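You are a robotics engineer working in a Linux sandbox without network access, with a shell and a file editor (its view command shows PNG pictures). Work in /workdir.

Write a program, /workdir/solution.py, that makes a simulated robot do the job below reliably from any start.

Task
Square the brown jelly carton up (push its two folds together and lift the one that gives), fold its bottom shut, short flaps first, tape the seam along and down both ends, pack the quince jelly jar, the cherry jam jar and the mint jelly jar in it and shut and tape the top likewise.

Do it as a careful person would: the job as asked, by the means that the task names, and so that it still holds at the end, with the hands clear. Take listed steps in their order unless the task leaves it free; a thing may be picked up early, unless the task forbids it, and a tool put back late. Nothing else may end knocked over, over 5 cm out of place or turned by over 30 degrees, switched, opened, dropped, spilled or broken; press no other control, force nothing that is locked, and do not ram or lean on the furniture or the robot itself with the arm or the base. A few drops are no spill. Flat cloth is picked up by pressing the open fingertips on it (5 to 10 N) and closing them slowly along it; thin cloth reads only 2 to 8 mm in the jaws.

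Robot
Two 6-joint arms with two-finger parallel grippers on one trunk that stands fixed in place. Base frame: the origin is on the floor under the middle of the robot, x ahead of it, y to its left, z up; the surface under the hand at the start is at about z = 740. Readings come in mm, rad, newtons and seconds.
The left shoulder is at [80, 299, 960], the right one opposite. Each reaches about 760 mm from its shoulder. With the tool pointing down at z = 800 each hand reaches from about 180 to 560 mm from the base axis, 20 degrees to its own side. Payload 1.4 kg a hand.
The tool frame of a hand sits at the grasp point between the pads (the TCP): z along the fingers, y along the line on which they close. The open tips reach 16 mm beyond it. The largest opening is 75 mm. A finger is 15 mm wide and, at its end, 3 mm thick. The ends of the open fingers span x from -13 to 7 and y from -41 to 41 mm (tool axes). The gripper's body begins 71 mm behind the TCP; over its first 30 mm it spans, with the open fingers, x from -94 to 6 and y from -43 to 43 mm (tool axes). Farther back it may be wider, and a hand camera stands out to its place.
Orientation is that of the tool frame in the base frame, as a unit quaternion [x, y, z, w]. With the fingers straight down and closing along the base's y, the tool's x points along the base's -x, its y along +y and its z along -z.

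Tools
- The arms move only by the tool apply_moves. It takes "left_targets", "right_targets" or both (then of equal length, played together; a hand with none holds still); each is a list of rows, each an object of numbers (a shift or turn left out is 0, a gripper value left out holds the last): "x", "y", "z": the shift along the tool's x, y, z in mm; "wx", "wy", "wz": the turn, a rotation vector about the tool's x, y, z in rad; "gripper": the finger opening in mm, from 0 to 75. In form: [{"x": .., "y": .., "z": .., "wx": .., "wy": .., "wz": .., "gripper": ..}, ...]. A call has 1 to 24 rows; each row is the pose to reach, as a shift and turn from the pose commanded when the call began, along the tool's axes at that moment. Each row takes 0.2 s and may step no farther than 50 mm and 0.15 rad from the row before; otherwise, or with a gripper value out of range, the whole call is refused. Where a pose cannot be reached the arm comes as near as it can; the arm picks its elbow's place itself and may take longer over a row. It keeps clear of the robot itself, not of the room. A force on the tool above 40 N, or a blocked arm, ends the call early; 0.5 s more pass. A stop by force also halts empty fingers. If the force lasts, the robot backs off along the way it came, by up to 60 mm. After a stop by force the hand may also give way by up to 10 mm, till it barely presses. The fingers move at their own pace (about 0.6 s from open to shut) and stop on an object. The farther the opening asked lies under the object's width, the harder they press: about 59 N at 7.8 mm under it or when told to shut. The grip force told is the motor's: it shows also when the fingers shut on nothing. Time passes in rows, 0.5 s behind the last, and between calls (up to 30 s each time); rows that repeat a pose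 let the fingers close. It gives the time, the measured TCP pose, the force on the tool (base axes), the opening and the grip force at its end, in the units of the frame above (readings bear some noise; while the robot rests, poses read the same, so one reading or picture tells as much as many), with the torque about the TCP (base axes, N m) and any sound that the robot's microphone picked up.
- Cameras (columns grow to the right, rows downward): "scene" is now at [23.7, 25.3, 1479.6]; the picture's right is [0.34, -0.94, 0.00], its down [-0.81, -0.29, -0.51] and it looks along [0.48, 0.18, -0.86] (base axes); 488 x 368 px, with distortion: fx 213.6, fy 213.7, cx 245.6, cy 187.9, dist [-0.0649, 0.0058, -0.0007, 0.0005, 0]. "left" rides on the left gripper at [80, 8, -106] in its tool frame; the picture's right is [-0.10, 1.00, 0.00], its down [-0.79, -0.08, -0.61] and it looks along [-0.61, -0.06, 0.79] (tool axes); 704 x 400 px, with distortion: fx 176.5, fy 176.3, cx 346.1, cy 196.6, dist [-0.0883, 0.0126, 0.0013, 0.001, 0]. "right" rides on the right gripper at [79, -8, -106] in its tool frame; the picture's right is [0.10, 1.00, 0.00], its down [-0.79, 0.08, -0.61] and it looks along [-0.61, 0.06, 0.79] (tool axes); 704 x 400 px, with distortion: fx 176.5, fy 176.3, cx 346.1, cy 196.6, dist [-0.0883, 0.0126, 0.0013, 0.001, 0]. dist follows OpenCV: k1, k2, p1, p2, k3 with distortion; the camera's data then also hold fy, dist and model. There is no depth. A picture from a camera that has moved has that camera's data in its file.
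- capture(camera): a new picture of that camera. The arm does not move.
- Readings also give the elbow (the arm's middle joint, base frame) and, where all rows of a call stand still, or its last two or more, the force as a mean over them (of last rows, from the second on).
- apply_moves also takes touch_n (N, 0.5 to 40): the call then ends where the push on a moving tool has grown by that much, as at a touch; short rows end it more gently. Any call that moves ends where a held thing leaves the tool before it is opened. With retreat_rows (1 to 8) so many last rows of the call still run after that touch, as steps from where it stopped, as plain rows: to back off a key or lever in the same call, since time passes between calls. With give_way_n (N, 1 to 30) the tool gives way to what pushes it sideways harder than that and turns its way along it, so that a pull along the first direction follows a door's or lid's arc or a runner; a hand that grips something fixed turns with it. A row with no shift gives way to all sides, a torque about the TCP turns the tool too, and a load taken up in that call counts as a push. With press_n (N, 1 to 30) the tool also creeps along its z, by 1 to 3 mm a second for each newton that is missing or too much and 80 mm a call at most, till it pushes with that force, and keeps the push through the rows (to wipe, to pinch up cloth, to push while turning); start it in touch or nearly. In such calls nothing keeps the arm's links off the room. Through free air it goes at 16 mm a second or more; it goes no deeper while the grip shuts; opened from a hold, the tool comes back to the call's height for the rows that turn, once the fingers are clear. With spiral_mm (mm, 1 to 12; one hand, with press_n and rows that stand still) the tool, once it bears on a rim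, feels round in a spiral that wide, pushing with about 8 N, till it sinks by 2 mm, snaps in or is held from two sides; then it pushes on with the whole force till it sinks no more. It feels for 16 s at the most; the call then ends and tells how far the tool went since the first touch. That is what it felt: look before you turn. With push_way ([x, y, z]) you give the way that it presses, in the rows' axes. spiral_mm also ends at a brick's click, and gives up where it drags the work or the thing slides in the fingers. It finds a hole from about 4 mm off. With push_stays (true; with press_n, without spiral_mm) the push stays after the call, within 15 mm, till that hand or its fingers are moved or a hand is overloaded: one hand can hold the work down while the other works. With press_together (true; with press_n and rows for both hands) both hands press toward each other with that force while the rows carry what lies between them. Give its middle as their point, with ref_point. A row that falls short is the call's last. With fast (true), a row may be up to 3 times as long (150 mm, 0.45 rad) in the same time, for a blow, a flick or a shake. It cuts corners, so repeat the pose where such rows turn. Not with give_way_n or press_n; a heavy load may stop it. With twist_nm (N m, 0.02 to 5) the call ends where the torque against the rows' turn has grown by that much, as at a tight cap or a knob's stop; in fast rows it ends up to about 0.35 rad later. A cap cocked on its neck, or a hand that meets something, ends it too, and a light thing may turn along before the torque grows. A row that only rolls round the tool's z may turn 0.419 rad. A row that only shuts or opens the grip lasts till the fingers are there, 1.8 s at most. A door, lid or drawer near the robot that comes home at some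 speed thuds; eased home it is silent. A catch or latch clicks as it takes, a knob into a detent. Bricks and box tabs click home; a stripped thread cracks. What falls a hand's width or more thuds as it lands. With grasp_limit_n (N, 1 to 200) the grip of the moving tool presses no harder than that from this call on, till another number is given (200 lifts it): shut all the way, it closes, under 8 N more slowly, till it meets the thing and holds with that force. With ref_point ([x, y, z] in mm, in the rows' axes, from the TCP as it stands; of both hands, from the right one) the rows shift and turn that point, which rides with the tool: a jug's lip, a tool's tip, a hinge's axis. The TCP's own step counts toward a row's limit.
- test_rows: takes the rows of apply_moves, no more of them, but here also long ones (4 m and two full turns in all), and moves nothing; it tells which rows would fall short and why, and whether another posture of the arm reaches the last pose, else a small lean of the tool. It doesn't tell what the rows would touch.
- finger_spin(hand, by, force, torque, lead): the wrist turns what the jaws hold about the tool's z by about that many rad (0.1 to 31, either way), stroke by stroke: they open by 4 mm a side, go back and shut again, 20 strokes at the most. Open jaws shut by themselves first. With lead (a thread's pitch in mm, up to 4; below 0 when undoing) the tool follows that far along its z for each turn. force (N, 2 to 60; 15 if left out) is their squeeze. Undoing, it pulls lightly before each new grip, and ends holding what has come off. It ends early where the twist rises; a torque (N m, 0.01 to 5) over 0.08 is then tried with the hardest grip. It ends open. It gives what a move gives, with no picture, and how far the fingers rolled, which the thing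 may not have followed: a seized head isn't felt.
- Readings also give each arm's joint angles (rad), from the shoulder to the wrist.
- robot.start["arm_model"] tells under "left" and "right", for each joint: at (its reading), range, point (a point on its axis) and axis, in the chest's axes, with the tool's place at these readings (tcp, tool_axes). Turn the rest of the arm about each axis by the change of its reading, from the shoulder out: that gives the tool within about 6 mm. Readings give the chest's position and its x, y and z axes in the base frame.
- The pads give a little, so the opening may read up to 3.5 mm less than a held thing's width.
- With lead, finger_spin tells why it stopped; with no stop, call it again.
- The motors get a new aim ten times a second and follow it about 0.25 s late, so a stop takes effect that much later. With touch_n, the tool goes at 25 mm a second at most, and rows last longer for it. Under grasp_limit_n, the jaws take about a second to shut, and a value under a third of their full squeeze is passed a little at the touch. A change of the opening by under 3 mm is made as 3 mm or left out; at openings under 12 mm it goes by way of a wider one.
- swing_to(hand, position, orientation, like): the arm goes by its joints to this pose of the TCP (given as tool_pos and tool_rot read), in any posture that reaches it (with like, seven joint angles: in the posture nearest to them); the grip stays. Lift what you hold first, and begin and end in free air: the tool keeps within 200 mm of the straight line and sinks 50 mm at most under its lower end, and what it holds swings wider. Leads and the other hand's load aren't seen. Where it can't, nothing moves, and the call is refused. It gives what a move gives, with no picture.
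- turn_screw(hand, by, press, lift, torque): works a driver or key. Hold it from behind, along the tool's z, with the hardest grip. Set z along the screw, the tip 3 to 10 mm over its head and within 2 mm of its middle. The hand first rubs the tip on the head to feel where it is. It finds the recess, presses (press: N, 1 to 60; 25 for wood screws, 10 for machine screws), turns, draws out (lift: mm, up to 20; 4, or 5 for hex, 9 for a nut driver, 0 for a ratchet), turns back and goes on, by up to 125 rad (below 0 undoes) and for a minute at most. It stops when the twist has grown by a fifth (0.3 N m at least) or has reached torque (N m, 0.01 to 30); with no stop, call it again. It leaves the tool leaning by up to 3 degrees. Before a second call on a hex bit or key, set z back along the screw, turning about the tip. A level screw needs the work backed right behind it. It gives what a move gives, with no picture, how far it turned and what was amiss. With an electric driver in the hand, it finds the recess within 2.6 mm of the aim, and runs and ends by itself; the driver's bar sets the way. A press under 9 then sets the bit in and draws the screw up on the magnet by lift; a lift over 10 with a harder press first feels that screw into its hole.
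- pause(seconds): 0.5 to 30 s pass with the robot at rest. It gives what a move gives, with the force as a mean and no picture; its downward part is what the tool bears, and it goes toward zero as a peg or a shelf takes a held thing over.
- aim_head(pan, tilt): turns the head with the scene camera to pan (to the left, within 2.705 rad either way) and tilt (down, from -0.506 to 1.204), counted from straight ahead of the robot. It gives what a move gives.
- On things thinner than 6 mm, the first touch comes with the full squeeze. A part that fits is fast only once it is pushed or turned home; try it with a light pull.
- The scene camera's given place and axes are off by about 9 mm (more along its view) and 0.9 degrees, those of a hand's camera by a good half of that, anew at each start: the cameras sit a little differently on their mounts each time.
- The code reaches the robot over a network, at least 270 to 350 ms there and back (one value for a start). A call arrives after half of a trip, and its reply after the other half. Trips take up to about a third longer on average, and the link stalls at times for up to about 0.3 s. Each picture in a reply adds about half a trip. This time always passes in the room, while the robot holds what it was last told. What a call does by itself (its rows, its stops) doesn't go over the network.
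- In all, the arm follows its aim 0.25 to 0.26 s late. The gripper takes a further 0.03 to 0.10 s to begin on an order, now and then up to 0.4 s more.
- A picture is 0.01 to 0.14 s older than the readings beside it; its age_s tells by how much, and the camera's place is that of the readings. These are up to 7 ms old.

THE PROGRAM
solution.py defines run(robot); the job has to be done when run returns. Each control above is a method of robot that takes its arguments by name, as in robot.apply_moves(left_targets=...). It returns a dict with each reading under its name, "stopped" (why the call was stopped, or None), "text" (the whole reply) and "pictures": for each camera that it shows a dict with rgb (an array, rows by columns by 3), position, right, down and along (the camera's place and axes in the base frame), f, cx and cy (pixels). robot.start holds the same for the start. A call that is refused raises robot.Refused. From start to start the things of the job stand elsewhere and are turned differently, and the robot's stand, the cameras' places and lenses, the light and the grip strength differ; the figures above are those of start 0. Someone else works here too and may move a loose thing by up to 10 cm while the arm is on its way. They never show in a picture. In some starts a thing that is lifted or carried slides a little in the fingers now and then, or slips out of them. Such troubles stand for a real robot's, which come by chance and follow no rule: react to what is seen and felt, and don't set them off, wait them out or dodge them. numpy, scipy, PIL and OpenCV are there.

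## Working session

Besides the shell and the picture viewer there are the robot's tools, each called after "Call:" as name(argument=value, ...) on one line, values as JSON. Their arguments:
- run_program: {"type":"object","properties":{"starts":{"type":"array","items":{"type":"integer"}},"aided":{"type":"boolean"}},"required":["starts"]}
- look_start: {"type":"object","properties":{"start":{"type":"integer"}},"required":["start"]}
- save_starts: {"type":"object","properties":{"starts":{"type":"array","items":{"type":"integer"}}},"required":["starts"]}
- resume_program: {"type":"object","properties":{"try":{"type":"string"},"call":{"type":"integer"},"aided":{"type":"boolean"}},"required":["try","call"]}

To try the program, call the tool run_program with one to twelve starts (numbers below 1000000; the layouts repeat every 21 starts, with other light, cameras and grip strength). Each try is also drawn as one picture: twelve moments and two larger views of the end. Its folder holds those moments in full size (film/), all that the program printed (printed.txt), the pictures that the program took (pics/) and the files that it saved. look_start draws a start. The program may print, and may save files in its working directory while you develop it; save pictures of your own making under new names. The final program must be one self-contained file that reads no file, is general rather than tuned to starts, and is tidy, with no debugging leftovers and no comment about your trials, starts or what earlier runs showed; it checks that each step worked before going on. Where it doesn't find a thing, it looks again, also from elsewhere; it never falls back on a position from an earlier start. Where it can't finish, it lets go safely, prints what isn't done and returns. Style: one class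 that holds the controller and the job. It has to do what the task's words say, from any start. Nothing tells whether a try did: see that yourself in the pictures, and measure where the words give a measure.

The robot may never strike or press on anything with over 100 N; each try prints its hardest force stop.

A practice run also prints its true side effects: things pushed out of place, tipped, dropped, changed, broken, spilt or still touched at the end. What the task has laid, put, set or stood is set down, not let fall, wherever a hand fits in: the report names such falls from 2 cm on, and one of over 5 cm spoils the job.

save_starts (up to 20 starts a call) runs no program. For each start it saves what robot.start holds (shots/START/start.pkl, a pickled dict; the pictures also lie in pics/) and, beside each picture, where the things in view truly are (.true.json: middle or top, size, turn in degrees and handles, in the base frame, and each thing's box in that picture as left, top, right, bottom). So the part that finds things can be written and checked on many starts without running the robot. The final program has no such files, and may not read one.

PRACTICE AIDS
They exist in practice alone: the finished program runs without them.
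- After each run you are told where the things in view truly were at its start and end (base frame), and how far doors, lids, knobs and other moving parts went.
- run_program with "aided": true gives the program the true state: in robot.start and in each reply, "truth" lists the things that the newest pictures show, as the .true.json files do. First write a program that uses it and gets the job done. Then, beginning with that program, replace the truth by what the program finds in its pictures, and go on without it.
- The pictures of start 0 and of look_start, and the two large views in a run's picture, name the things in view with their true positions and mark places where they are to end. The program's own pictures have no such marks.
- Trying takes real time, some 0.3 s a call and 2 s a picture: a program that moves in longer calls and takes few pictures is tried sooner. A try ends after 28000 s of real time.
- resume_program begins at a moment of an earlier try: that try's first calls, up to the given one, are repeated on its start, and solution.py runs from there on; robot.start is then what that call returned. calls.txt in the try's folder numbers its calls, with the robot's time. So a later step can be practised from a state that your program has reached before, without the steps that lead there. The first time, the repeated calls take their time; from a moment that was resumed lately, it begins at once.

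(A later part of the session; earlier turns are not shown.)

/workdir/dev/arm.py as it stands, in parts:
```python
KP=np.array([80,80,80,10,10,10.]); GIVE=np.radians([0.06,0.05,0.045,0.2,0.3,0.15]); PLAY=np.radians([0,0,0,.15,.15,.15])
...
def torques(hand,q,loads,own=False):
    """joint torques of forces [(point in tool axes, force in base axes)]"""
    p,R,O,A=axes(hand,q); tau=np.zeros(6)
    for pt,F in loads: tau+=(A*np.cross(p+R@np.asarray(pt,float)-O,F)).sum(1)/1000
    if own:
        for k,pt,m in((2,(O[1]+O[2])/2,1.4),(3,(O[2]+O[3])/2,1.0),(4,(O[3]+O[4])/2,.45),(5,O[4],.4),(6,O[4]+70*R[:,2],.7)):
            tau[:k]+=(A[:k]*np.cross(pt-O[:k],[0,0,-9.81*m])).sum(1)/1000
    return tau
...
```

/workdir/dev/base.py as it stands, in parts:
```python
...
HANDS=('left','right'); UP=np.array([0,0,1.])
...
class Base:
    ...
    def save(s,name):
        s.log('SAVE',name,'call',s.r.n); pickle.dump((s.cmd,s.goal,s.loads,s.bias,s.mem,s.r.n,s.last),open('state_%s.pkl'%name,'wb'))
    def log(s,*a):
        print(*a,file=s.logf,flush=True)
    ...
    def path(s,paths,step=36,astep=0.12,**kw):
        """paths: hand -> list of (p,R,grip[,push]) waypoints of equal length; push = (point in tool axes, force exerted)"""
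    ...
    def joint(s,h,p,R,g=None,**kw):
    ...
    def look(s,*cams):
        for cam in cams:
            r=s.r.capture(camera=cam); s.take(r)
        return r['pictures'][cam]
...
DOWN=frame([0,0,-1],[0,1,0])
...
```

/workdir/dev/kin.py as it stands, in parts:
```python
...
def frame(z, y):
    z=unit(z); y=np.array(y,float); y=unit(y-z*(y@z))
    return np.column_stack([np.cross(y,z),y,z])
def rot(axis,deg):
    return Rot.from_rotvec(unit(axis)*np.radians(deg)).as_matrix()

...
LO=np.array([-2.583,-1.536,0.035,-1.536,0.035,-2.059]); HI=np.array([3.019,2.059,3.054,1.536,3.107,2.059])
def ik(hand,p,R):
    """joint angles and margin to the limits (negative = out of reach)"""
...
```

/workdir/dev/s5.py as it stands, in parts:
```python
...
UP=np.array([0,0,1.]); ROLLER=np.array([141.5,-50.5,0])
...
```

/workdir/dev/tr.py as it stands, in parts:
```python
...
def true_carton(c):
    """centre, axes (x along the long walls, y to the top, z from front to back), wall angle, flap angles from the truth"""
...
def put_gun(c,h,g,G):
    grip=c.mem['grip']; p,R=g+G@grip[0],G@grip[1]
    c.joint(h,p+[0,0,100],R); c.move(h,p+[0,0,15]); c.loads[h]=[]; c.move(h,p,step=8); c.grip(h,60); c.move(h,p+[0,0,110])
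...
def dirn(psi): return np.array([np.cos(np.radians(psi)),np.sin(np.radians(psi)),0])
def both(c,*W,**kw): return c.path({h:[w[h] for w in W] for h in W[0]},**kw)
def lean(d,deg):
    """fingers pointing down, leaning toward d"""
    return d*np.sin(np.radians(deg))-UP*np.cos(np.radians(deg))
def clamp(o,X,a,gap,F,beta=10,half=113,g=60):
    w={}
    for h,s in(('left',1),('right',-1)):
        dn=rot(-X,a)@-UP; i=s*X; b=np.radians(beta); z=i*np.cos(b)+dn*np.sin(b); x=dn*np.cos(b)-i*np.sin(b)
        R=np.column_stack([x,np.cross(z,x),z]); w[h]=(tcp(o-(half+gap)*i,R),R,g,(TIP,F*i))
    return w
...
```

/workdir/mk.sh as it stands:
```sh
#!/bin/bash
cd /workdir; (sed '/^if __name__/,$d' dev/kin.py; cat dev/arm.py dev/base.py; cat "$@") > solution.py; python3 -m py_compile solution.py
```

View /workdir/tmp/m.png

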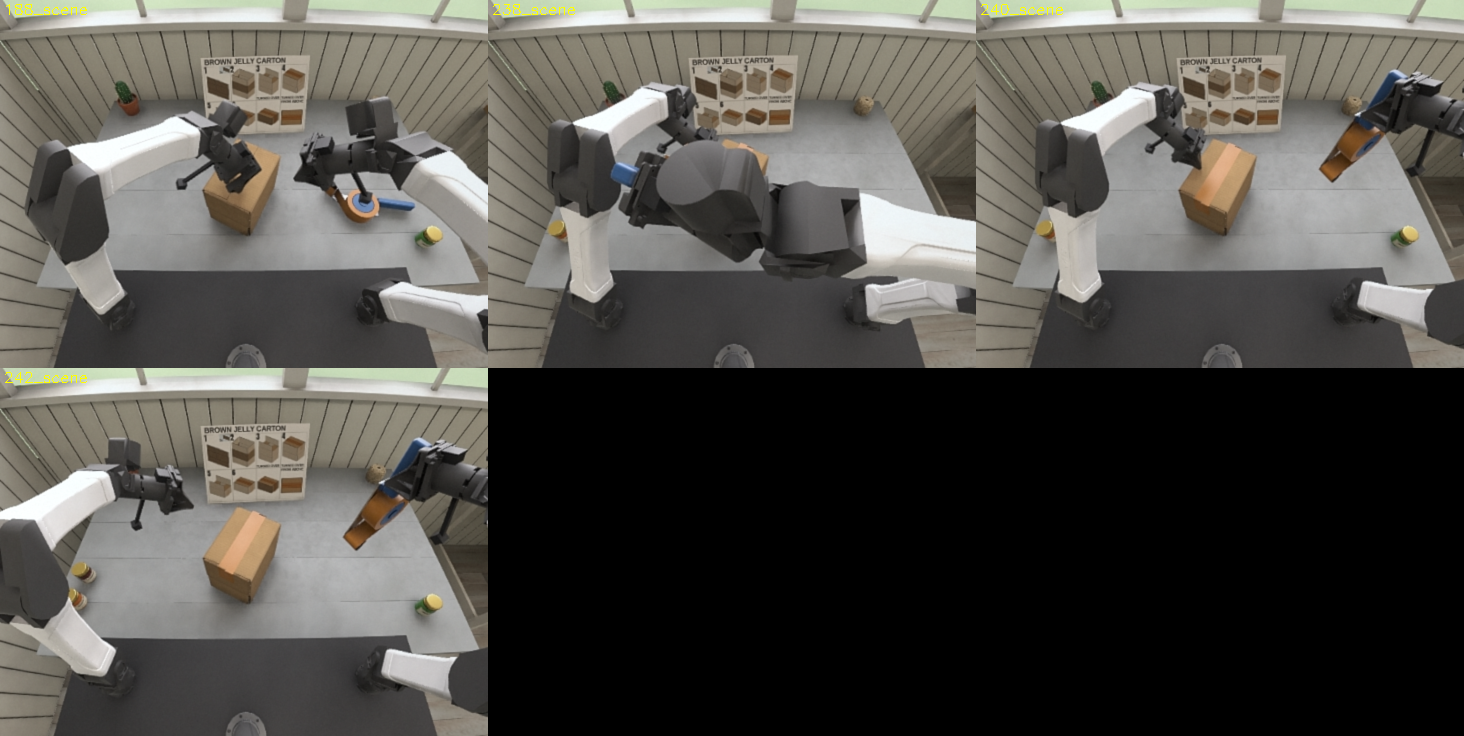

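```bash
cd /workdir; for f in e3 e4 e5 e11 e13 e19 e20; do echo "## $f"; cat dev/$f.py; done
```

```text
## e3
def run(robot):
    c=Base(robot); rng=np.random.default_rng(1)
    down=frame([0,0,-1],[0,1,0])
    park={'left':np.array([280,480,1000.]),'right':np.array([280,-480,1000.])}
    c.path({h:[(park[h],down,None)] for h in park})
    c.r.aim_head(pan=0,tilt=1.0); c.look('scene')
    T=c.truth; ins=T['inside']; o=np.array(ins['top'])+rot([0,0,1],ins['yaw'])@[75,44,-70]
    for h,s in(('left',1),('right',-1)):
        k=0
        while k<26:
            p=np.array([rng.uniform(250,600),s*rng.uniform(-100,350),rng.uniform(880,1060)])
            R=Rot.random(random_state=rng).as_matrix()
            q,m=ik(h,p,R)
            cam=p+R@[80,0,-106]; v=R.T@unit(o-cam)
            ang=np.degrees(np.arctan2(-v[0],v[2]))
            if m<0.1 or R[2,2]>-0.1 or abs(v[1])>0.6 or not -10<ang<(10 if abs(v[1])<.4 else 45) or cam[2]<920: continue
            q0=ik(h,*c.cmd[h])[0]; ok=True
            for t in np.linspace(0,1,15):
                pp,RR,L=fk(h,q0+(q-q0)*t,True)
                pts=np.array([pp,L[3],L[2],pp+RR@[80,0,-106],pp+RR@[-94,0,-80]])
                if pts[:,2].min()<870 or pts[:,0].min()<190 or pts[:,0].max()>720 or (s*pts[:,1]).min()<-200: ok=False
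            if not ok: continue
            c.joint(h,p,R); c.r.pause(seconds=0.5); c.look(h); k+=1
        c.move(h,c.cmd[h][0]+[0,0,0]); c.joint(h,park[h],down)
## e4
def run(robot):
    c=Base(robot,6)
    c.r.aim_head(pan=0,tilt=1.0)
    c.quiet=True
    carry(c,'left',[517,249],[300,560],frame([0.2,0,-1],[0,1,0]),frame([0.2,0,-1],[0,1,0]))
    carry(c,'right',[336,-267],[270,-600],z=808)
    carry(c,'left',[635,-6],[400,560],frame([0.9,-0.5,-1],[0.5,1,0]),frame([1,0.25,-1],[-0.25,1,0]))
    c.quiet=False
    def at(o,yaw,x,z): return np.array([*o,740.])+rot(UP,yaw)@[x,0,z]
    R=frame([0.2,0,-1],[0,1,0]); loc={'left':(-60,8),'right':(210,12)}
    for h in HANDS: c.joint(h,tcp(at((478,25),-104,loc[h][0],70),R),R,0)
    P=(TIP,[0,0,-6])
    c.path({h:[(tcp(at((478,25),-104,*loc[h]),R),R,0),(tcp(at((478,25),-104,*loc[h]),R),R,0,P)] for h in HANDS},step=20)
    c.look('scene'); c.angles()
    c.path({h:[(tcp(at((400,75),-90,*loc[h]),R),R,0,P)] for h in HANDS},step=10); c.angles()
    c.path({h:[(tcp(at((400,75),-90,loc[h][0],70),R),R,0)] for h in HANDS}); c.look('scene'); c.angles()
    c.save('slid')
    t=c.truth['back wall']; t2=c.truth['left wall']; u=np.array(t['pivot'])-t2['centre']; u[2]=0; u=unit(u); o=np.array(t2['centre'])+35*u; o[2]=740
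    RL=side(1,50,u); RR=side(-1,50,u)
    c.joint('left',tcp(o-125*u+50*UP,RL),RL,0); c.joint('right',tcp(o+275*u+50*UP,RR),RR,0)
    c.path({'left':[(tcp(o-125*u+1*UP,RL),RL,0)],'right':[(tcp(o+275*u+6*UP,RR),RR,0)]}); c.settle(*HANDS)
    c.look('left','right','scene'); c.save('ready')
    for f in(2,6,10,14,18,22,26,30,34):
        c.path({'left':[(tcp(o-111*u+1*UP,RL),RL,0,(TIP,f*u))],'right':[(tcp(o+261*u+6*UP,RR),RR,0,(TIP,-f*u))]}); c.angles()
        if c.truth['left wall']['now']>8: break
    c.look('left','right','scene'); c.save('push')
## e5
def run(robot):
    c=Base(robot,6,('008','ready'))
    u=np.array([0,-1.,0]); o=np.array([408,66,740.]); RL=side(1,50); RR=side(-1,50)
    def ang():
        T=c.truth; c.log('   ',[(k,T[k]['now'],T[k]['centre']) for k in('left wall','back wall') if k in T]); return T['left wall']['now']
    def wp(t,f,r=150,out=1):
        t=np.radians(t); e=u*np.cos(t)+UP*np.sin(t); n=u*np.sin(t)-UP*np.cos(t)
        return (tcp(o-111*u+1*UP,RL),RL,0,(TIP,f*u-UP)),(tcp(o+110*u+3*UP+(r+1)*e+out*n,RR),RR,0,(TIP,-f*u))
    def go(*W,**kw): c.path({'left':[w[0] for w in W],'right':[w[1] for w in W]},**kw)
    go(wp(1.5,3),wp(1.5,10)); go(wp(6,12)); ang()
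    for f in(15,18,21,24,27,30):
        go(wp(6,f))
        if ang()>3.5: break
    go(wp(7,10),wp(10,7),wp(15,5)); ang()
    go(wp(25,4),wp(35,4)); ang(); c.look('scene','right')
    go(wp(45,3,148,3),wp(55,3,145,4),wp(65,3,140,5)); ang()
    go(wp(65,0,140,30)); ang(); c.last=c.r.pause(seconds=3); c.take(c.last); ang()
    go(wp(60,0,125,5),wp(70,2,125,5),wp(80,2,125,5),wp(90,2,125,5),wp(100,2,125,5)); ang(); c.look('scene','right','left')
    go(wp(90,0,125,25)); ang(); c.last=c.r.pause(seconds=3); c.take(c.last); ang(); c.look('scene'); c.angles()
    c.save('square')
## e11
def run(robot):
    c=Base(robot,6,('010','square')); c.quiet=True
    c.move('right',c.goal['right'][0]+[0,-40,60]); o,C,t=true_carton(c); u=C[:,0].copy(); u[2]=0
    f=o-75*(u*np.cos(np.radians(t))+UP*np.sin(np.radians(t))); f[2]=743
    RL=side(1,58,u)
    def fork(a,out=0,Fr=0,Ft=0):
        t=np.radians(a); e=u*np.cos(t)+UP*np.sin(t); n=u*np.sin(t)-UP*np.cos(t); b=unit(e+u)
        R=side(-1,min(62,90-a/2),u); corner=f+110*u+150*e+3/np.sin(t/2)*b
        return (tcp(corner-(12/np.tan(t/2)-out)*b,R),R,24,(TIP,-Fr*e-Ft*n))
    c.path({'left':[(tcp(f-114*u+0*UP,RL),RL,0)],'right':[fork(t,50)]}); c.path({'right':[fork(t,0)]},step=15); c.look('right')
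    c.path({'right':[fork(a,0,1,min(3,1+(a-t)/20)) for a in np.linspace(t,80,6)]+[fork(a,0,4,3) for a in(90,98,106)]}); true_carton(c)
    c.move('left',tcp(f-215*u+25*UP,RL)); true_carton(c)
    c.path({'right':[fork(a,0,4,3) for a in(114,122)]}); c.move('left',tcp(f-290*u+60*UP,side(1,35,u)),side(1,35,u))
    c.path({'right':[fork(a,0,3,3) for a in(130,136,141)]}); true_carton(c); c.look('scene'); c.log(c.force('right'))
    c.path({'right':[fork(a,0,2,(a-90)/20) for a in(130,120,110,100,90)]+[fork(88,0),fork(85,50)]}); o,C,t=true_carton(c)
    c.save('square2')
    X=C[:,0].copy(); X[2]=0
    c.move('right',c.goal['right'][0]+[0,-120,0]); c.move('left',c.goal['left'][0]+[0,0,100])
    o,C,t=turn(c,o,X,95,48)
    c.save('stood')
    c.path({h:[(c.goal[h][0]+[0,0,130],c.goal[h][1],0)] for h in HANDS})
    X=C[:,0].copy(); X[2]=0
    def short(a,out=0,r=58,F=0):
        w={}
        for h,s in(('left',1),('right',-1)):
            t=np.radians(a); i=s*X; way=UP*np.cos(t)+i*np.sin(t); n=UP*np.sin(t)-i*np.cos(t)
            z=lean(i,np.interp(a,[0,90,140],[50,35,25])); R=frame(z,np.cross(z,-i))
            w[h]=(tcp(o+46.75*UP-110*i+r*way+(5+out)*n,R),R,0,(TIP,-F*n))
        return w
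    w=short(0,30)
    for h in HANDS: c.joint(h,*w[h][:3])
    c.quiet=False
    for A in((0,15,30,45),(60,75,90),(105,120)):
        both(c,*[short(a,F=min(3,a/20)) for a in A]); true_carton(c)
    both(c,short(100),short(80),short(70,10),short(50,20,70)); true_carton(c); c.look('scene')
    both(c,*[short(a,F=min(3,a/30)) for a in(60,80,100,120,130,140)]); true_carton(c); c.look('scene')
    both(c,short(120),short(100),short(80),short(70,10),short(50,20,70)); true_carton(c); c.look('scene')
    c.save('shorts')
## e13
def run(robot):
    c=Base(robot,6,('022','clamped')); c.quiet=True
    o,C,t=true_carton(c); X=X2=np.array([0,-1.,0])
    both(c,clamp(np.array([400,0,830.]),X,-50,0,8,20),step=10); o=np.array([400,0,818.]); both(c,clamp(o,X,-50,0,8,20),step=5); both(c,clamp(o,X,-50,0,0,20),clamp(o,X,-50,25,0,20),step=10)
    o,C,t=true_carton(c); X=C[:,0].copy(); X[2]=0; c.save('centred')
    o,C,t=turn(c,o,X,[390,0,866],X2,905,90,-50,keep=True); c.look('scene')
    if abs(C[2,1])<0.95: return
    both(c,clamp(o+40*UP,X2,10,40,0,25))
    c.save('stood')
    X=C[:,0].copy(); X[2]=0
    def short(a,out=0,r=58,F=0):
        w={}
        for h,s in(('left',1),('right',-1)):
            t=np.radians(a); i=s*X; way=UP*np.cos(t)+i*np.sin(t); n=UP*np.sin(t)-i*np.cos(t)
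            z=lean(i,np.interp(a,[0,90,140],[60,45,30])); R=frame(z,np.cross(z,-i))
            w[h]=(tcp(o+46.75*UP-110*i+r*way+(3+out)*n,R),R,20,(TIP,-F*n))
        return w
    both(c,short(0,30))
    c.quiet=False
    for A in((0,15,30,45),(60,75,90)):
        both(c,*[short(a,F=min(2,a/30)) for a in A]); true_carton(c)
    both(c,short(80),short(60),short(40),short(25,10)); true_carton(c); c.look('scene')
    both(c,*[short(a,F=2) for a in(60,80,100,115)]); true_carton(c)
    both(c,short(100),short(80),short(60),short(40,10)); true_carton(c)
    both(c,*[short(a,F=2) for a in(60,80,100,120,130,140)]); true_carton(c); c.look('scene')
    both(c,short(120),short(100),short(80),short(70,10),short(50,20,70)); true_carton(c); c.look('scene')
    c.save('shorts')
## e19
def run(robot):
    c=Base(robot,6,('024','stood')); c.quiet=True
    o,C,t=true_carton(c); X=C[:,0].copy(); X[2]=0
    def F(): c.log('      F',c.force('left').round(1),c.force('right').round(1))
    def f(A,o=o,**k): fold(c,o,X,111.5,46.75,A,g=20,**k); F()
    f([0],out=30)
    for a in(0,10,20,30,50,70,95): f([a],F=0)
    c.log('drag'); d=np.array([1.,0,0])
    for k in(10,20,30,20,0,-20,0): f([95],o=o+k*d,r=35,F=4)
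    o,C,t=true_carton(c); X=C[:,0].copy(); X[2]=0
    def deep(A):
        both(c,*[{hh:flap_wp(o+46.75*UP-s*111.5*X,s*X,a,np.interp(a,[0,90,150],[60,45,20]),55,0,3,20)[0] for hh,s in(('left',1),('right',-1))} for a in A]); true_carton(c); F()
    deep([95,110,125,140]); deep([150]); c.last=c.r.pause(seconds=10); c.take(c.last); true_carton(c); deep([140,120,100,80,60])
    c.path({h:[(c.goal[h][0]+[0,s*110,50],c.goal[h][1],0)] for h,s in(('left',1),('right',-1))}); c.save('shorts')
    o,C,t=spin(c,o,90,-10,890,[390,0])
    c.path({h:[(c.goal[h][0]+[0,s*40,0],c.goal[h][1],0)] for h,s in(('left',1),('right',-1))})
    i=np.cross(dirn(0),UP); o=np.array([390,0,866.])
    both(c,clamp(o+25*UP,i,0,50,0,15,78,70)); both(c,clamp(o+25*UP,i,0,0,0,15,78,70),step=12); both(c,clamp(o+25*UP,i,0,0,3,15,78,70))
    both(c,clamp(o+25*UP,i,0,0,0,15,78,70),clamp(o+25*UP,i,0,25,0,15,78,70),step=12); o,C,t=true_carton(c); c.save('aligned')
    fold(c,o,i,76.5,50.5,[0],out=25)
    for A in([0],[10],[20],[30],[50],[70],[90]): fold(c,o,i,76.5,50.5,A,r=50,F=2); F()
    c.look('scene'); true_carton(c); c.save('longs')
## e20
def run(robot):
    c=Base(robot,6,('030','shorts')); c.quiet=True
    o,C,t=true_carton(c)
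    c.joint('right',[400,-400,950],DOWN,60)
    take_gun(c,'right',np.array([539,-406,769.]),rot(UP,10),gun_grip(0,False,-75))
    put_gun(c,'right',np.array([400,-440,769.]),rot(UP,80)); c.look('scene'); true_gun(c)
    c.save('staged')
    h,(o,C,t)=drag(c,o,psi_of(C),[410,30],160,992)
    d=dirn(160); i=np.cross(UP,d); AZ={'left':-65,'right':65}; S=(('left',1),('right',-1))
    c.move('left',c.goal['left'][0]+[-20,200,0])
    for h,s in S: c.joint(h,*poke(o-s*150*i+140*UP,AZ[h],60)[:3])
    o,C,t=true_carton(c); c.save('placed'); assert np.linalg.norm(o[:2]-[410,30])<20
    def rep():
        for h,s in S:
            p,F=tip_now(c,h); e=p-(o+50.5*UP-s*76.5*i); c.log('    ',h[0],'in %.0f up %.0f along %.0f'%(s*e@i,e[2],e@d),'F in %.1f up %.1f al %.1f'%(s*F@i,F[2],F@d))
    def f(A,F,r=58,out=0):
        W=[]
        for a in A:
            W.append({})
            for h,s in S:
                p,f=flap_pt(o+50.5*UP-s*76.5*i,s*i,a,r,out,F); W[-1][h]=poke(p+s*d*np.clip(a/90,0,1)*30,AZ[h],np.interp(a,[0,90],[60,45]),0,f)
        both(c,*W); true_carton(c); rep()
    f([0],0,out=25); f([0],0)
    for a,F in((15,3),(30,4),(50,5),(70,6),(90,7),(90,10)): f([a],F)
    c.save('longs')
    at=lambda across,along,up=0:o+(54.5+up)*UP+across*i+along*d
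    c.path({'left':[poke(at(0,48),-65,45,50,-10*UP),poke(at(0,48),-65,45,50,-18*UP)]},step=8); true_carton(c); rep(); c.look('scene')
    c.path({'right':[poke(at(18,-30),65,45),poke(at(150,-30,100),65,45)]}); true_carton(c); rep(); c.look('scene'); c.save('held')
    g,G=true_gun(c)
    c.joint('right',[380,-400,980],DOWN,60)
    take_gun(c,'right',g,G,gun_grip(20,True,-50)); c.look('right'); gun_now(c,'right')
    G=gun_axes(d,0); r=o-160*d+5*UP
    c.joint('right',*gun_wp(c,r+[0,-150,60],G)[:2]); c.path({'right':[gun_wp(c,r,G)]}); c.look('scene','left'); gun_now(c,'right'); true_carton(c); c.save('gun')
```

```bash
cd /workdir; cat dev/vis.py dev/an.py dev/calib.py dev/calib4.py; cat runs/047_start6/log.txt | tail -48; cat runs/047_start6/printed.txt | tail -5
```

```text
import cv2
from scipy.optimize import least_squares
UP=np.array([0,0,1.])
class View:
    def __init__(s,pic):
        s.rgb=pic['rgb']; s.R=Rot.from_matrix(np.column_stack([pic['right'],pic['down'],pic['along']])).as_matrix(); s.t=np.array(pic['position'],float)
        s.f=np.array([pic['f'],pic.get('fy',pic['f'])]); s.c=np.array([pic['cx'],pic['cy']]); s.dist=np.array(pic['dist'],float)
        im=cv2.GaussianBlur(s.rgb.astype(np.float32),(0,0),0.6)+2
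        lg=np.log(im); rb=lg[...,0]-lg[...,2]; gm=lg[...,1]-(lg[...,0]+lg[...,2])/2
        s.lum=np.log(im.mean(2))
        ok=(im.mean(2)>60)&(im.max(2)<245)&(np.abs(rb)<0.35)
        a=np.percentile(rb[ok],25); b=np.median(gm[ok&(rb<a+0.05)])
        s.warm=rb-a; s.green=gm-b
        s.opp=(im[...,0]*np.exp(-a)-im[...,2])
    def distort(s,x):
        k1,k2,p1,p2,k3=s.dist; r2=(x**2).sum(-1,keepdims=True); a,b=x[...,:1],x[...,1:]
        return x*(1+r2*(k1+r2*(k2+r2*k3)))+np.concatenate([2*p1*a*b+p2*(r2+2*a*a),p1*(r2+2*b*b)+2*p2*a*b],-1)
    def project(s,P,R=None,t=None):
        X=(np.asarray(P)-(s.t if t is None else t))@(s.R if R is None else R)
        x=X[...,:2]/np.maximum(X[...,2:],1e-3+np.linalg.norm(X[...,:2],axis=-1,keepdims=True)/3.5)
        return s.distort(x)*s.f+s.c
    def rays(s,uv):
        d=(np.asarray(uv,float)-s.c)/s.f; x=d.copy()
        for _ in range(25): x+=0.7*(d-s.distort(x))
        v=np.concatenate([x,np.ones_like(x[...,:1])],-1)@s.R.T
        return v/np.linalg.norm(v,axis=-1,keepdims=True)
    def on_plane(s,uv,z):
        v=s.rays(uv); return s.t+v*((z-s.t[2])/np.minimum(v[...,2:],-1e-3))
    def sample(s,img,uv):
        u=np.asarray(uv,np.float32).reshape(-1,uv.shape[-2],2)
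        return cv2.remap(img,u[...,0],u[...,1],cv2.INTER_LINEAR,borderMode=cv2.BORDER_REPLICATE).reshape(uv.shape[:-1]+img.shape[2:])
    def inside(s,uv,m=3):
        h,w=s.lum.shape
        return (uv[...,0]>m)&(uv[...,0]<w-1-m)&(uv[...,1]>m)&(uv[...,1]<h-1-m)

def carton_panels(open_deg,flaps):
    """Mid-surface rectangles (origin, edge a, edge b) in the carton's frame: x along the front wall, y to the top flaps, z inward from the front wall's outer face."""
    t=np.radians(open_deg); e=np.array([np.cos(t),0,np.sin(t)]); X=np.array([1.,0,0]); Y=np.array([0,1.,0])
    a=np.array([-110,0,3.]); corners=[a,a+220*X,a+220*X+150*e,a+150*e]
    walls=[]; fl=[]
    for k in range(4):
        p,q=corners[k],corners[(k+1)%4]; d=unit(q-p); inward=np.cross(d,Y); L=np.linalg.norm(q-p); h=46.75 if k%2 else 50.5
        walls.append((p-1.5*inward-h*Y,d*L,2*h*Y))
        for j,sg in enumerate((-1,1)):
            f=np.radians(flaps[4*j+k]); way=sg*Y*np.cos(f)+inward*np.sin(f); out=sg*Y*np.sin(f)-inward*np.cos(f)
            fl.append((p+sg*h*Y+1.5*out+2*d,d*(L-4),76*way))
    return np.array(walls+fl[0::2]+fl[1::2])

def hits(panels,o,d):
    """distances along rays d from o to every panel (inf where missed)"""
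    O,A,B=panels[:,0],panels[:,1],panels[:,2]; N=np.cross(A,B)
    with np.errstate(all='ignore'):
        t=((O-o)*N).sum(1)/(d@N.T)
        a=(((o-O)*A).sum(1)+t*(d@A.T))/(A*A).sum(1); b=(((o-O)*B).sum(1)+t*(d@B.T))/(B*B).sum(1)
    return np.where((t>0)&(a>=0)&(a<=1)&(b>=0)&(b<=1),t,np.inf)
import sys,pickle,glob,numpy as np
sys.path.insert(0,'/workdir/dev')
from kin import *
np.set_printoptions(precision=3,suppress=True,linewidth=170)
def rundir(n):
    return sorted(glob.glob('/workdir/runs/%s*'%n))[-1] if n!='L' else sorted(glob.glob('/workdir/runs/*'),key=lambda x:int(x.split('/')[-1].split('_')[0]))[-1]
def load(n):
    out=[]; f=open(rundir(n)+'/calls.pkl','rb')
    while True:
        try: out.append(pickle.load(f))
        except EOFError: return out
def jac(m,q):
    p0,R0=fk_model(m,q); J=[]
    for i in(0,1,3,4,5,6):
        d=np.array(q,float); d[i]+=1e-5; p,R=fk_model(m,d)
        J.append(np.r_[(p-p0)/1000,Rot.from_matrix(R@R0.T).as_rotvec()]/1e-5)
    return np.array(J).T
def pose(r,h): return np.array(r[h+'_tool_pos']),Rot.from_quat(r[h+'_tool_rot']).as_matrix()
import sys; sys.path.insert(0,'/workdir/dev')
from an import *
exec(open('/workdir/dev/vis.py').read())
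def outline(v,pan):
    P=[];T=[];E=[];N=[]
    for O,A,B in pan:
        n=unit(np.cross(A,B))
        for o,a,e in((O,A,-B),(O+B,A,B),(O,B,-A),(O+A,B,A)):
            k=int(np.linalg.norm(a)/7); s=(np.arange(k)+.5)/k
            P.append(o+s[:,None]*a); T+=[unit(a)]*k; E+=[unit(e)]*k; N+=[n]*k
    P=np.vstack(P);T=np.array(T);E=np.array(E);N=np.array(N)
    uv=v.project(P); t=v.project(P+T)-uv; t/=np.linalg.norm(t,axis=1,keepdims=True); n=t[:,::-1]*[1,-1]
    n*=np.sign(((v.project(P+E)-uv)*n).sum(1))[:,None]
    P=P+1.5*N*np.sign(((v.project(P+N)-uv)*n).sum(1))[:,None]; uv=v.project(P)
    ok=v.inside(uv,6)
    for d in(0.7,4): ok&=np.isinf(hits(pan,v.t,v.rays(uv+d*n)).min(1))
    return P[ok],uv[ok],n[ok]
def fit(v,pan,draw=None):
    R0,t0=v.R.copy(),v.t.copy(); x=np.zeros(6)
    for rng in(28,16,8,4,3):
        P,uv,n=outline(v,pan)
        s=np.arange(-rng-3,rng+3.1,0.5); S=uv[:,None]+s[None,:,None]*n[:,None]
        w=v.sample(v.warm,S); L=v.sample(v.lum,S); o=v.sample(v.opp,S)
        br=np.clip(w/0.5,0,1)
        g=np.where((L[:,12:]>np.log(65))&(w[:,:-12]>0.45)&(w[:,12:]<0.25),(o[:,4:-8]-o[:,8:-4]),0)
        k=g.argmax(1); best=g.max(1); i=np.arange(len(k)); km=np.clip(k,1,g.shape[1]-2)
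        den=g[i,km-1]-2*g[i,km]+g[i,km+1]; sub=np.where(den<-1e-6,0.5*(g[i,km-1]-g[i,km+1])/np.minimum(den,-1e-6),0).clip(-1,1)
        ok=best>8; m=uv+(s[k+6]+sub*0.5)[:,None]*n
        P,m,n=P[ok],m[ok],n[ok]
        if len(P)<20: return None
        def res(x): 
            R=Rot.from_rotvec(x[3:]/200).as_matrix()@R0
            return np.r_[((v.project(P,R,t0+x[:3])-m)*n).sum(1),x/30]
        r=least_squares(res,x,loss='cauchy',f_scale=max(rng/6,0.5)); x=r.x
        v.R=Rot.from_rotvec(x[3:]/200).as_matrix()@R0; v.t=t0+x[:3]
    e=res(x)[:-6]; J=r.jac; sd=np.sqrt(np.diag(np.linalg.inv(J.T@J)))*0.5
    return x,np.median(np.abs(e)),(np.abs(e)<1).sum(),sd,m
def world(pan,R,t):
    out=pan@R.T; out[:,0]+=t; return out
if __name__=='__main__':
  out={}
  for run in sys.argv[1:]:
    C=load(run); T={}
    for n,k,r in C:
        for t in r.get('truth',[]): T[t['name'].replace('brown jelly carton ','')]=t
    loc={'back bottom flap':(150,-88.5),'back top flap':(150,88.5),'front bottom flap':(0,-88.5),'left bottom flap':(-35,-84.75),'left top flap':(-35,84.75),'left wall':(-35,0),'back wall':(150,0),'right wall':(185,0),'front top flap':(0,88.5),'right bottom flap':(185,-84.75)}
    A=np.array([loc[k] for k in loc if k in T]); B=np.array([T[k]['centre'][:2] for k in loc if k in T])
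    f=lambda x:(A@rot(UP,x[2])[:2,:2].T+x[:2]-B).ravel()
    x=least_squares(f,[450,0,T['inside']['yaw']]).x; print(x)
    pan=world(carton_panels(2.4,np.zeros(8)),rot(UP,x[2]),np.r_[x[:2],740])
    rows=[]; last=C[0][2]
    for n,k,r in C[1:]:
        if n!='capture': last=r; continue
        h=k['camera']; v=View(r['pictures'][h]); R0,t0=v.R.copy(),v.t.copy(); o=fit(v,pan)
        if o is None: continue
        if h=='scene': print('scene',o[0][:3],np.degrees(o[0][3:]/200),o[1:3]); continue
        p,R=pose(last,h); dR=v.R@R0.T; tip=v.t+dR@(p-t0)
        rows.append(dict(h=h,q=ik(h,p,R)[0],p=p,R=R,dR=dR,dt=v.t-t0,t0=t0,R0=R0,sd=o[3],n=o[2],e=o[1],rgb=v.rgb))
        if len(rows)%4==0: print(h,'q',rows[-1]['q'].round(1),'dtcp',(tip-p).round(1),'drot',np.degrees(o[0][3:]/200).round(1),'e %.2f n %d'%o[1:3],'sd',o[3].max().round(1))
    out[run]=rows
  pickle.dump(out,open('/workdir/tmp/calib.pkl','wb'))
import sys,json; sys.path.insert(0,'/workdir/dev')
from an import *
exec(open('/workdir/dev/arm.py').read())
from scipy.optimize import least_squares
D=pickle.load(open('/workdir/tmp/calib.pkl','rb'))
SD=np.r_[[.035]*6,[5]*3,[.02]*3,[6]*3,[.008]*3]
def fit(c1,c2,show=False):
  tot=[];out={}
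  for run,rows in D.items():
    for h in('left','right'):
      rs=[r for r in rows if r['h']==h and r['sd'].max()<4 and r['e']<0.45]
      mount=(rs[0]['R'].T@(rs[0]['t0']-rs[0]['p']),rs[0]['R'].T@rs[0]['R0']); o=np.array([60,300 if h=='left' else -300,900.])
      T=[torques(h,r['q'],[],True) for r in rs]
      def res(x):
        x=x*SD; out=[]; B=rv(x[9:12])
        for r,t in zip(rs,T):
            p,R=fk(h,r['q']+x[:6]+np.radians(c1*t+c2*np.tanh(t/.05))); p=o+B@(p-o)+x[6:9]; R=B@R
            t,Rc=p+R@(mount[0]+x[12:15]),R@rv(x[15:18])@mount[1]; dR=Rot.from_matrix(r['dR']@r['R0']@Rc.T).as_rotvec()
            out+=[r['t0']+r['dt']-t+np.cross(dR,np.array([450,0,750])-t),np.degrees(dR)*3]
        return np.r_[np.concatenate(out),x/SD]
      s=least_squares(res,np.zeros(18),loss='soft_l1',f_scale=2); e=s.fun[:-18].reshape(-1,6); x=s.x*SD; tot.append(s.cost)
      if show: print(run,h,'rms mm %.1f deg %.2f'%(np.sqrt((e[:,:3]**2).mean()),np.sqrt((e[:,3:]**2).mean())/3),np.degrees(x[:6]).round(1),x[6:9].round(1),np.degrees(x[9:12]).round(1),x[12:15].round(1),np.degrees(x[15:]).round(1))
      out.setdefault(run.split('start')[1],{})[h]=x.tolist()
  print(c1,c2,np.round(tot),round(sum(tot))); return out
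A=np.array
json.dump(fit(A([.05,.05,.04,.12,.26,.2]),A([0,0,0,.15,.15,.15])),open('/workdir/dev/cal.json','w'))
#159 cmd -125 -35 -8 5 0 | al -123 up -30 lat 1 th -8  Fd -5.0 Fz 1.0 Fl 0.6 off 4 1 -0 [435.   4. 866.] bb=90 fb=90
   !! None ['heard: rip']
#160 cmd -125 -8 -8 5 0 | al -123 up -2 lat 1 th -8  Fd -5.2 Fz 1.1 Fl 0.6 off 4 1 -0 [435.   4. 866.] bb=90 fb=90
#161 cmd -128 -3 -8 0 0 | al -128 up 2 lat -3 th -7  Fd -0.1 Fz 0.6 Fl -0.1 off 4 1 -0 [435.   4. 866.] bb=90 fb=90
#162 cmd -128 18 -6 0 0 | al -129 up 25 lat -3 th -5  Fd -0.0 Fz 1.1 Fl 0.2 off 4 1 -0 [435.   4. 866.] bb=90 fb=90
#163 cmd -102 18 0 0 0 | al -102 up 19 lat -2 th -0  Fd 0.1 Fz 0.0 Fl -0.4 off 4 1 -0 [435.   4. 866.] bb=90 fb=90
   !! None ['heard: rip']
#164 cmd -102 13 0 0 -1 | al -102 up 12 lat 1 th -0  Fd 0.1 Fz 1.0 Fl -0.1 off 4 1 -0 [435.   4. 866.] bb=90 fb=90
#165 cmd -102 13 0 0 -5 | al -104 up 12 lat 1 th 0  Fd -0.1 Fz 4.7 Fl -0.1 off 4 1 -0 [435.   4. 866.] bb=90 fb=90
   !! None ['heard: rip']
#166 cmd -75 13 2 0 -5 | al -84 up 12 lat -0 th 3  Fd -0.5 Fz 4.5 Fl -0.5 off 4 1 -0 [435.   4. 866.] bb=90 fb=90
   !! None ['heard: rip']
#167 cmd -48 13 5 0 -5 | al -55 up 12 lat 1 th 6  Fd -0.4 Fz 4.6 Fl -0.2 off 4 1 -0 [435.   4. 866.] bb=90 fb=90
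SAVE side call 168
   !! None ['heard: rip, rip']
#169 cmd -20 13 12 0 -5 | al -24 up 11 lat 2 th 12  Fd -0.4 Fz 4.3 Fl -0.4 off 4 1 -0 [434.   3. 866.] bb=90 fb=90
   !! None ['heard: rip, rip']
#170 cmd 10 13 22 0 -5 | al 8 up 11 lat 3 th 22  Fd -0.3 Fz 4.6 Fl -0.1 off 4 1 -0 [434.   3. 866.] bb=90 fb=90
   !! None ['heard: rip, rip']
#171 cmd 50 13 35 0 -5 | al 50 up 11 lat 6 th 35  Fd 0.1 Fz 4.9 Fl 0.3 off 4 1 -0 [434.   3. 866.] bb=90 fb=90
   !! None ['heard: rip']
#172 cmd 85 13 46 0 -5 | al 87 up 11 lat 5 th 46  Fd 0.6 Fz 5.0 Fl 0.9 off 4 1 -0 [434.   3. 866.] bb=90 fb=90
   !! None ['heard: rip']
#173 cmd 106 13 52 0 -5 | al 109 up 10 lat 4 th 52  Fd 0.6 Fz 4.6 Fl 0.6 off 4 1 -0 [434.   3. 866.] bb=90 fb=90
SAVE edge call 173
#174 cmd 110 17 54 0 0 | al 114 up 21 lat -0 th 54  Fd 1.2 Fz 0.9 Fl 1.0 off 4 1 -0 [434.   3. 866.] bb=90 fb=90
#175 cmd 133 15 54 0 0 | al 137 up 21 lat -3 th 54  Fd 0.6 Fz 0.7 Fl 0.2 off 4 1 -0 [434.   3. 866.] bb=90 fb=90
#176 cmd 133 -14 54 0 0 | al 137 up -9 lat -3 th 54  Fd 1.4 Fz 1.5 Fl 0.9 off 2 -3 1 [434.   3. 866.] bb=90 fb=90
   !! None ['heard: rip']
#177 cmd 125 -14 54 -1 0 | al 124 up -13 lat 0 th 55  Fd 1.8 Fz 1.2 Fl 0.6 off -1 -6 3 [434.   3. 866.] bb=90 fb=90
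#179 cmd 125 -14 54 -5 0 | al 123 up -13 lat 0 th 55  Fd 5.3 Fz 1.0 Fl 0.2 off -1 -6 3 [434.   3. 866.] bb=90 fb=90
   !! None ['heard: rip']
#180 cmd 125 -38 54 -5 0 | al 123 up -32 lat -0 th 54  Fd 6.6 Fz 2.2 Fl 1.3 off -1 -6 3 [434.   3. 866.] bb=90 fb=90
   !! None ['heard: rip']
#181 cmd 125 -62 54 -5 0 | al 124 up -57 lat -1 th 54  Fd 6.3 Fz 1.9 Fl 1.0 off -1 -6 3 [434.   3. 866.] bb=90 fb=90
SAVE down call 181
#182 cmd 125 -62 46 -5 0 | al 122 up -61 lat -1 th 47  Fd 5.6 Fz 1.4 Fl 0.9 off -1 -6 3 [434.   3. 866.] bb=90 fb=90
   !! None ['heard: snap']
#183 cmd 125 -62 40 -5 0 | al 122 up -60 lat -2 th 41  Fd 5.7 Fz 1.7 Fl 1.3 off -1 -6 3 [434.   3. 866.] bb=90 fb=90
#184 cmd 125 -62 34 -5 0 | al 125 up -56 lat -6 th 35  Fd 6.0 Fz 2.5 Fl 1.6 off -1 -6 3 [434.   3. 866.] bb=90 fb=90
#185 cmd 125 -62 28 -5 0 | al 127 up -50 lat -13 th 28  Fd 5.9 Fz 2.9 Fl 1.2 off -1 -6 3 [434.   3. 866.] bb=90 fb=90
#186 cmd 150 -62 30 0 0 | al 149 up -63 lat -1 th 30  Fd 0.4 Fz 0.7 Fl 0.2 off -1 -6 3 [434.   4. 866.] bb=90 fb=90
#187 cmd 170 -40 30 0 0 | al 167 up -42 lat -1 th 30  Fd -0.2 Fz 0.0 Fl -0.5 off -1 -6 3 [434.   4. 866.] bb=90 fb=90
#188 cmd 170 30 30 0 0 | al 168 up 27 lat -1 th 30  Fd -0.1 Fz -0.1 Fl -0.6 off -1 -6 3 [434.   4. 866.] bb=90 fb=90
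#189 cmd 170 80 30 0 0 | al 169 up 81 lat 0 th 30  Fd 0.5 Fz 1.0 Fl 0.5 off -1 -6 3 [434.   4. 866.] bb=90 fb=90
  CARTON [434.   4. 866.] X [ 0.9  -0.44  0.  ] Y [ 0. -0. -1.] open 87.5 bb=90 bt=1 fb=90 ft=1 lb=91 lt=-0
  CARTON [434.   3. 866.] X [ 0.9  -0.44  0.  ] Y [ 0. -0. -1.] open 87.5 bb=90 bt=0 fb=90 ft=1 lb=91 lt=-0
SAVE taped call 193
```

```bash
cd /workdir; cat > dev/t2.py <<'EOF'
YL=np.array([0,-1.,0])
def flip(c,o,x2=350,F=8,off=18,g=44):
    o=np.array([o[0],0,866.])
    K=lambda gap,F,up=0:clamp(o+up*UP,YL,0,gap,F,20,78,75)
    for h in HANDS: c.joint(h,*K(60,0,40)[h][:3])
    both(c,K(50,0)); both(c,K(0,0),K(0,3),step=10); both(c,K(0,0),K(25,0),step=15); o,C,t=true_carton(c)
    at=lambda x,z,a,gap,F:clamp(np.array([x,0,z]),YL,a,gap,F,-10*np.sin(np.radians(a)),78,g)
    x=o[0]; z0=866-off; z1=792+off
    both(c,clamp(np.array([x,0,z0]),YL,-45,25,0,15,78,g),at(x,z0,-90,25,0)); both(c,at(x,z0,-90,0,0),step=12); both(c,at(x,z0,-90,0,F)); true_carton(c)
    both(c,at(x,z0+10,-90,0,F),at(380,915,-90,0,F),step=15); true_carton(c)
    both(c,*[at(380,915,a,0,F) for a in np.linspace(-90,0,7)[1:]],step=15); true_carton(c)
    both(c,*[at(380,915,a,0,F) for a in np.linspace(0,90,7)[1:]],step=15); true_carton(c); c.look('scene')
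    both(c,at(x2,z1+20,90,0,F),step=15); true_carton(c); both(c,at(x2,z1-2,90,0,F),step=4); true_carton(c)
    both(c,at(x2,z1,90,0,0),at(x2,z1,90,30,0),step=12); true_carton(c)
    both(c,clamp(np.array([x2,0,z1+130]),YL,90,60,0,-20,78,g))
    return true_carton(c)
def jar_R(az,th):
    """camera toward az, fingers leaning toward the camera's side by th"""
    d=dirn(az); z=lean(d,th); return frame(z,np.cross(z,d))
PARK={'left':np.array([280,480,1000.]),'right':np.array([280,-480,1000.])}
EOF
cat > dev/e28.py <<'EOF'
def run(robot):
    c=Base(robot,6,('047','taped')); c.quiet=False
    o,C,t=true_carton(c)
    put_gun(c,'right',np.array([398,-440,769.]),rot(UP,80)); 
    c.joint('right',[380,-350,980],DOWN,60); c.save('gundown')
    o,C,t=flip(c,o)
    for h in HANDS: c.joint(h,PARK[h],DOWN,75)
    c.look('scene'); true_carton(c); c.log([(k,v['centre']) for k,v in c.truth.items() if 'jar' in k or 'gun' in k]); c.save('flipped')
EOF
./mk.sh dev/tr.py dev/t2.py dev/e28.py
cat > tmp/a.py <<'EOF'
import sys; sys.path.insert(0,'/workdir'); from solution import *
np.set_printoptions(precision=2,suppress=True)
for x,z,a,gap in((434,848,-90,25),(434,848,-90,0),(380,915,-90,0),(380,915,-45,0),(380,915,0,0),(380,915,45,0),(380,915,90,0),(350,810,90,0),(350,810,90,30)):
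    w=clamp(np.array([x,0,z]),YL,a,gap,0,-10*np.sin(np.radians(a)),78,44)
    print(x,z,a,gap,*[(np.degrees(ik(h,*w[h][:2])[0]).round()) for h in HANDS])
for cx in(340,370):
  for x,y,th in((0,23,0),(38,-23,10),(76,23,12)):
    for h in HANDS:
        print(cx,x,h,[round(ik(h,np.array([cx-x,y,z]),jar_R(180,th))[1],2) for z in(815,900,1000)])
EOF
python3 tmp/a.py
```

```text
434 848 -90 25 [   5.   58.  140. -108.   15.  -90.] [   5.   58.  140. -108.   15.  -90.]
434 848 -90 0 [  10.   58.  139. -107.   20.  -90.] [  10.   58.  139. -107.   20.  -90.]
380 915 -90 0 [  12.   38.  157. -106.   22.  -90.] [  12.   38.  157. -106.   22.  -90.]
380 915 -45 0 [ 10.  17. 151. -59.  16. -64.] [ 10.  17. 151. -59.  16. -64.]
380 915 0 0 [  7.  29. 141. -80.   7.   0.] [  7.  29. 141. -80.   7.   0.]
380 915 45 0 [   6.   46.  134. -114.   12.   69.] [   6.   46.  134. -114.   12.   69.]
380 915 90 0 [  6.  41. 137. -89.  16.  90.] [  6.  41. 137. -89.  16.  90.]
350 810 90 0 [   7.   68.  134. -112.   17.   90.] [   7.   68.  134. -112.   17.   90.]
350 810 90 30 [   1.   68.  134. -112.   11.   90.] [   1.   68.  134. -112.   11.   90.]
340 0 left [np.float64(0.62), np.float64(0.34), np.float64(-0.09)]
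340 0 right [np.float64(0.53), np.float64(0.24), np.float64(-0.36)]
340 38 left [np.float64(0.43), np.float64(0.15), np.float64(-0.42)]
340 38 right [np.float64(0.52), np.float64(0.24), np.float64(-0.18)]
340 76 left [np.float64(0.57), np.float64(0.28), np.float64(-0.11)]
340 76 right [np.float64(0.49), np.float64(0.21), np.float64(-0.22)]
370 0 left [np.float64(0.55), np.float64(0.26), np.float64(-0.26)]
370 0 right [np.float64(0.44), np.float64(0.14), np.float64(-0.34)]
370 38 left [np.float64(0.34), np.float64(0.04), np.float64(-0.45)]
370 38 right [np.float64(0.44), np.float64(0.16), np.float64(-0.32)]
370 76 left [np.float64(0.5), np.float64(0.22), np.float64(-0.19)]
370 76 right [np.float64(0.41), np.float64(0.13), np.float64(-0.39)]
```

```bash
cd /workdir; cat > tmp/a.py <<'EOF'
import sys; sys.path.insert(0,'/workdir'); from solution import *
np.set_printoptions(precision=2,suppress=True)
def mg(h,w):
    q,m=ik(h,*w[:2]); 
    q2=q-torques(h,q,[(w[3][0],-w[3][1])])/KP
    M=np.minimum(np.minimum(q-LO,HI-q),np.minimum(q2-LO,HI-q2)); 
    return min(m,M.min()),M.argmin()+1
def scan(name,half,x0,z0,zt,x1,z1):
  res=[]
  for b in(10,15,20,25,30,40):
    for a0 in range(-140,141,10):
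      for by in(90,-90):
        P=[(x0,z0,a0,25,0),(x0,z0,a0,0,8),(x0,zt,a0,0,8)]+[((x0+x1)/2,zt,a0+by*k,0,8) for k in np.linspace(0,1,7)]+[(x1,z1,a0+by,0,8),(x1,z1,a0+by,25,0)]
        m=min(mg('left',clamp(np.array([x,dy,z]),YL,a,gap,F,b,half,60)['left']) for x,z,a,gap,F in P for dy in(-10,10))
        low=999
        for x,z,a,gap,F in P:
            p,R=clamp(np.array([x,0,z]),YL,a,gap,F,b,half,60)['left'][:2]
            low=min(low,min((p+R@v)[2]-r for v,r in(((85,0,-112),22),((-94,43,-71),0),((-94,-43,-71),0),((6,43,-71),0),((6,-43,-71),0),((-44,0,-166),50)))-740)
        res.append((round(m[0],2),m[1],b,a0,by,round(low)))
  print(name)
  for by in(90,-90): print('  ',[tuple(map(float,r)) for r in sorted([r for r in res if r[4]==by and r[5]>8],reverse=True)[:5]])
scan('stand',113,390,818,905,390,866)
scan('t1',78,434,866,920,400,853)
scan('t2',78,400,853,880,350,792)
scan('s1',113,400,866,900,400,818)
scan('s2',113,400,818,845,400,792)
EOF
python3 tmp/a.py
```

```text
stand
   [(0.0, 4.0, 20.0, -50.0, 90.0, 33.0), (-0.01, 4.0, 25.0, -50.0, 90.0, 41.0), (-0.01, 4.0, 15.0, -50.0, 90.0, 25.0), (-0.03, 4.0, 10.0, -60.0, 90.0, 25.0), (-0.04, 4.0, 15.0, -60.0, 90.0, 32.0)]
   [(0.22, 4.0, 25.0, 30.0, -90.0, 36.0), (0.2, 5.0, 20.0, 30.0, -90.0, 25.0), (0.18, 4.0, 30.0, 30.0, -90.0, 48.0), (0.13, 5.0, 15.0, 30.0, -90.0, 14.0), (0.1, 4.0, 40.0, 30.0, -90.0, 71.0)]
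t1
   [(0.26, 5.0, 25.0, -60.0, 90.0, 71.0), (0.2, 4.0, 30.0, -60.0, 90.0, 83.0), (0.19, 5.0, 20.0, -60.0, 90.0, 60.0), (0.15, 4.0, 20.0, -50.0, 90.0, 63.0), (0.13, 5.0, 15.0, -60.0, 90.0, 49.0)]
   [(0.13, 4.0, 30.0, 30.0, -90.0, 86.0), (0.12, 4.0, 25.0, 30.0, -90.0, 80.0), (0.11, 5.0, 15.0, 40.0, -90.0, 60.0), (0.09, 4.0, 20.0, 30.0, -90.0, 73.0), (0.06, 4.0, 15.0, 30.0, -90.0, 62.0)]
t2
   [(0.25, 4.0, 30.0, -50.0, 90.0, 23.0), (0.22, 5.0, 25.0, -50.0, 90.0, 12.0), (0.15, 4.0, 30.0, -60.0, 90.0, 22.0), (0.15, 3.0, 40.0, -60.0, 90.0, 45.0), (0.12, 4.0, 25.0, -60.0, 90.0, 10.0)]
   [(-0.03, 4.0, 40.0, 40.0, -90.0, 41.0), (-0.09, 4.0, 25.0, 50.0, -90.0, 12.0), (-0.13, 4.0, 30.0, 40.0, -90.0, 24.0), (-0.15, 4.0, 30.0, 50.0, -90.0, 23.0), (-0.17, 4.0, 25.0, 40.0, -90.0, 15.0)]
s1
   [(0.2, 5.0, 20.0, -60.0, 90.0, 25.0), (0.2, 4.0, 25.0, -60.0, 90.0, 36.0), (0.17, 4.0, 30.0, -60.0, 90.0, 48.0), (0.13, 5.0, 15.0, -60.0, 90.0, 14.0), (0.08, 4.0, 40.0, -60.0, 90.0, 71.0)]
   [(0.02, 4.0, 10.0, 30.0, -90.0, 25.0), (0.01, 4.0, 15.0, 30.0, -90.0, 32.0), (-0.0, 4.0, 40.0, 30.0, -90.0, 65.0), (-0.0, 4.0, 20.0, 30.0, -90.0, 38.0), (-0.01, 4.0, 25.0, 30.0, -90.0, 45.0)]
s2
   [(0.13, 4.0, 25.0, -50.0, 90.0, 12.0), (0.09, 4.0, 30.0, -50.0, 90.0, 23.0), (-0.0, 4.0, 40.0, -60.0, 90.0, 45.0), (-0.01, 4.0, 40.0, -50.0, 90.0, 43.0), (-0.01, 4.0, 25.0, -60.0, 90.0, 10.0)]
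   [(0.08, 4.0, 25.0, 40.0, -90.0, 15.0), (0.06, 4.0, 30.0, 40.0, -90.0, 24.0), (-0.01, 4.0, 40.0, 40.0, -90.0, 41.0), (-0.1, 4.0, 20.0, 30.0, -90.0, 12.0), (-0.13, 4.0, 25.0, 30.0, -90.0, 19.0)]
```

```bash
cd /workdir; cat > dev/t2.py <<'EOF'
YL=np.array([0,-1.,0])
def tip_over(c,x0,z0,zt,x1,z1,half=78,a0=-55,b=27,F=8,by=90):
    at=lambda x,z,a,gap,F:clamp(np.array([x,0,z]),YL,a,gap,F,b,half+4,60)
    both(c,at(x0,z0,a0,30,0)); both(c,at(x0,z0,a0,0,0),step=12); both(c,at(x0,z0,a0,0,F)); true_carton(c)
    xm=(x0+x1)/2
    both(c,at(x0,z0+10,a0,0,F),at(x0,zt,a0,0,F),*[at(x0+(x1-x0)*k,zt,a0+by*k,0,F) for k in np.linspace(0,1,7)[1:]],at(x1,z1+15,a0+by,0,F),step=15); true_carton(c)
    both(c,at(x1,z1-2,a0+by,0,F),step=4); true_carton(c)
    both(c,at(x1,z1,a0+by,0,0),at(x1,z1,a0+by,30,0),step=12); return true_carton(c)
def flip(c,o):
    o=np.array([o[0],0,866.])
    K=lambda gap,F,up=0:clamp(o+up*UP,YL,0,gap,F,27,82,75)
    for h in HANDS: c.joint(h,*K(60,0,40)[h][:3])
    both(c,K(50,0)); both(c,K(0,0),K(0,3),step=10); both(c,K(0,0),K(25,0),step=15); o,C,t=true_carton(c)
    o,C,t=tip_over(c,o[0],866,920,400,853); c.look('scene'); c.save('half')
    o,C,t=tip_over(c,o[0],853,880,345,792)
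    c.path({h:[(c.goal[h][0]+[0,s*40,110],c.goal[h][1],None)] for h,s in(('left',1),('right',-1))})
    return true_carton(c)
def jar_R(az,th):
    """camera toward az, fingers leaning toward the camera's side by th"""
    d=dirn(az); z=lean(d,th); return frame(z,np.cross(z,d))
PARK={'left':np.array([280,480,1000.]),'right':np.array([280,-480,1000.])}
EOF
./mk.sh dev/tr.py dev/t2.py dev/e28.py; python3 -c "
from solution import *
print(jar_R(180,0),DOWN)"
```

```text
[[-1.0000000e+00  1.2246468e-16 -0.0000000e+00]
 [ 1.2246468e-16  1.0000000e+00  0.0000000e+00]
 [ 0.0000000e+00  0.0000000e+00 -1.0000000e+00]] [[-1.  0.  0.]
 [ 0.  1.  0.]
 [ 0.  0. -1.]]
```

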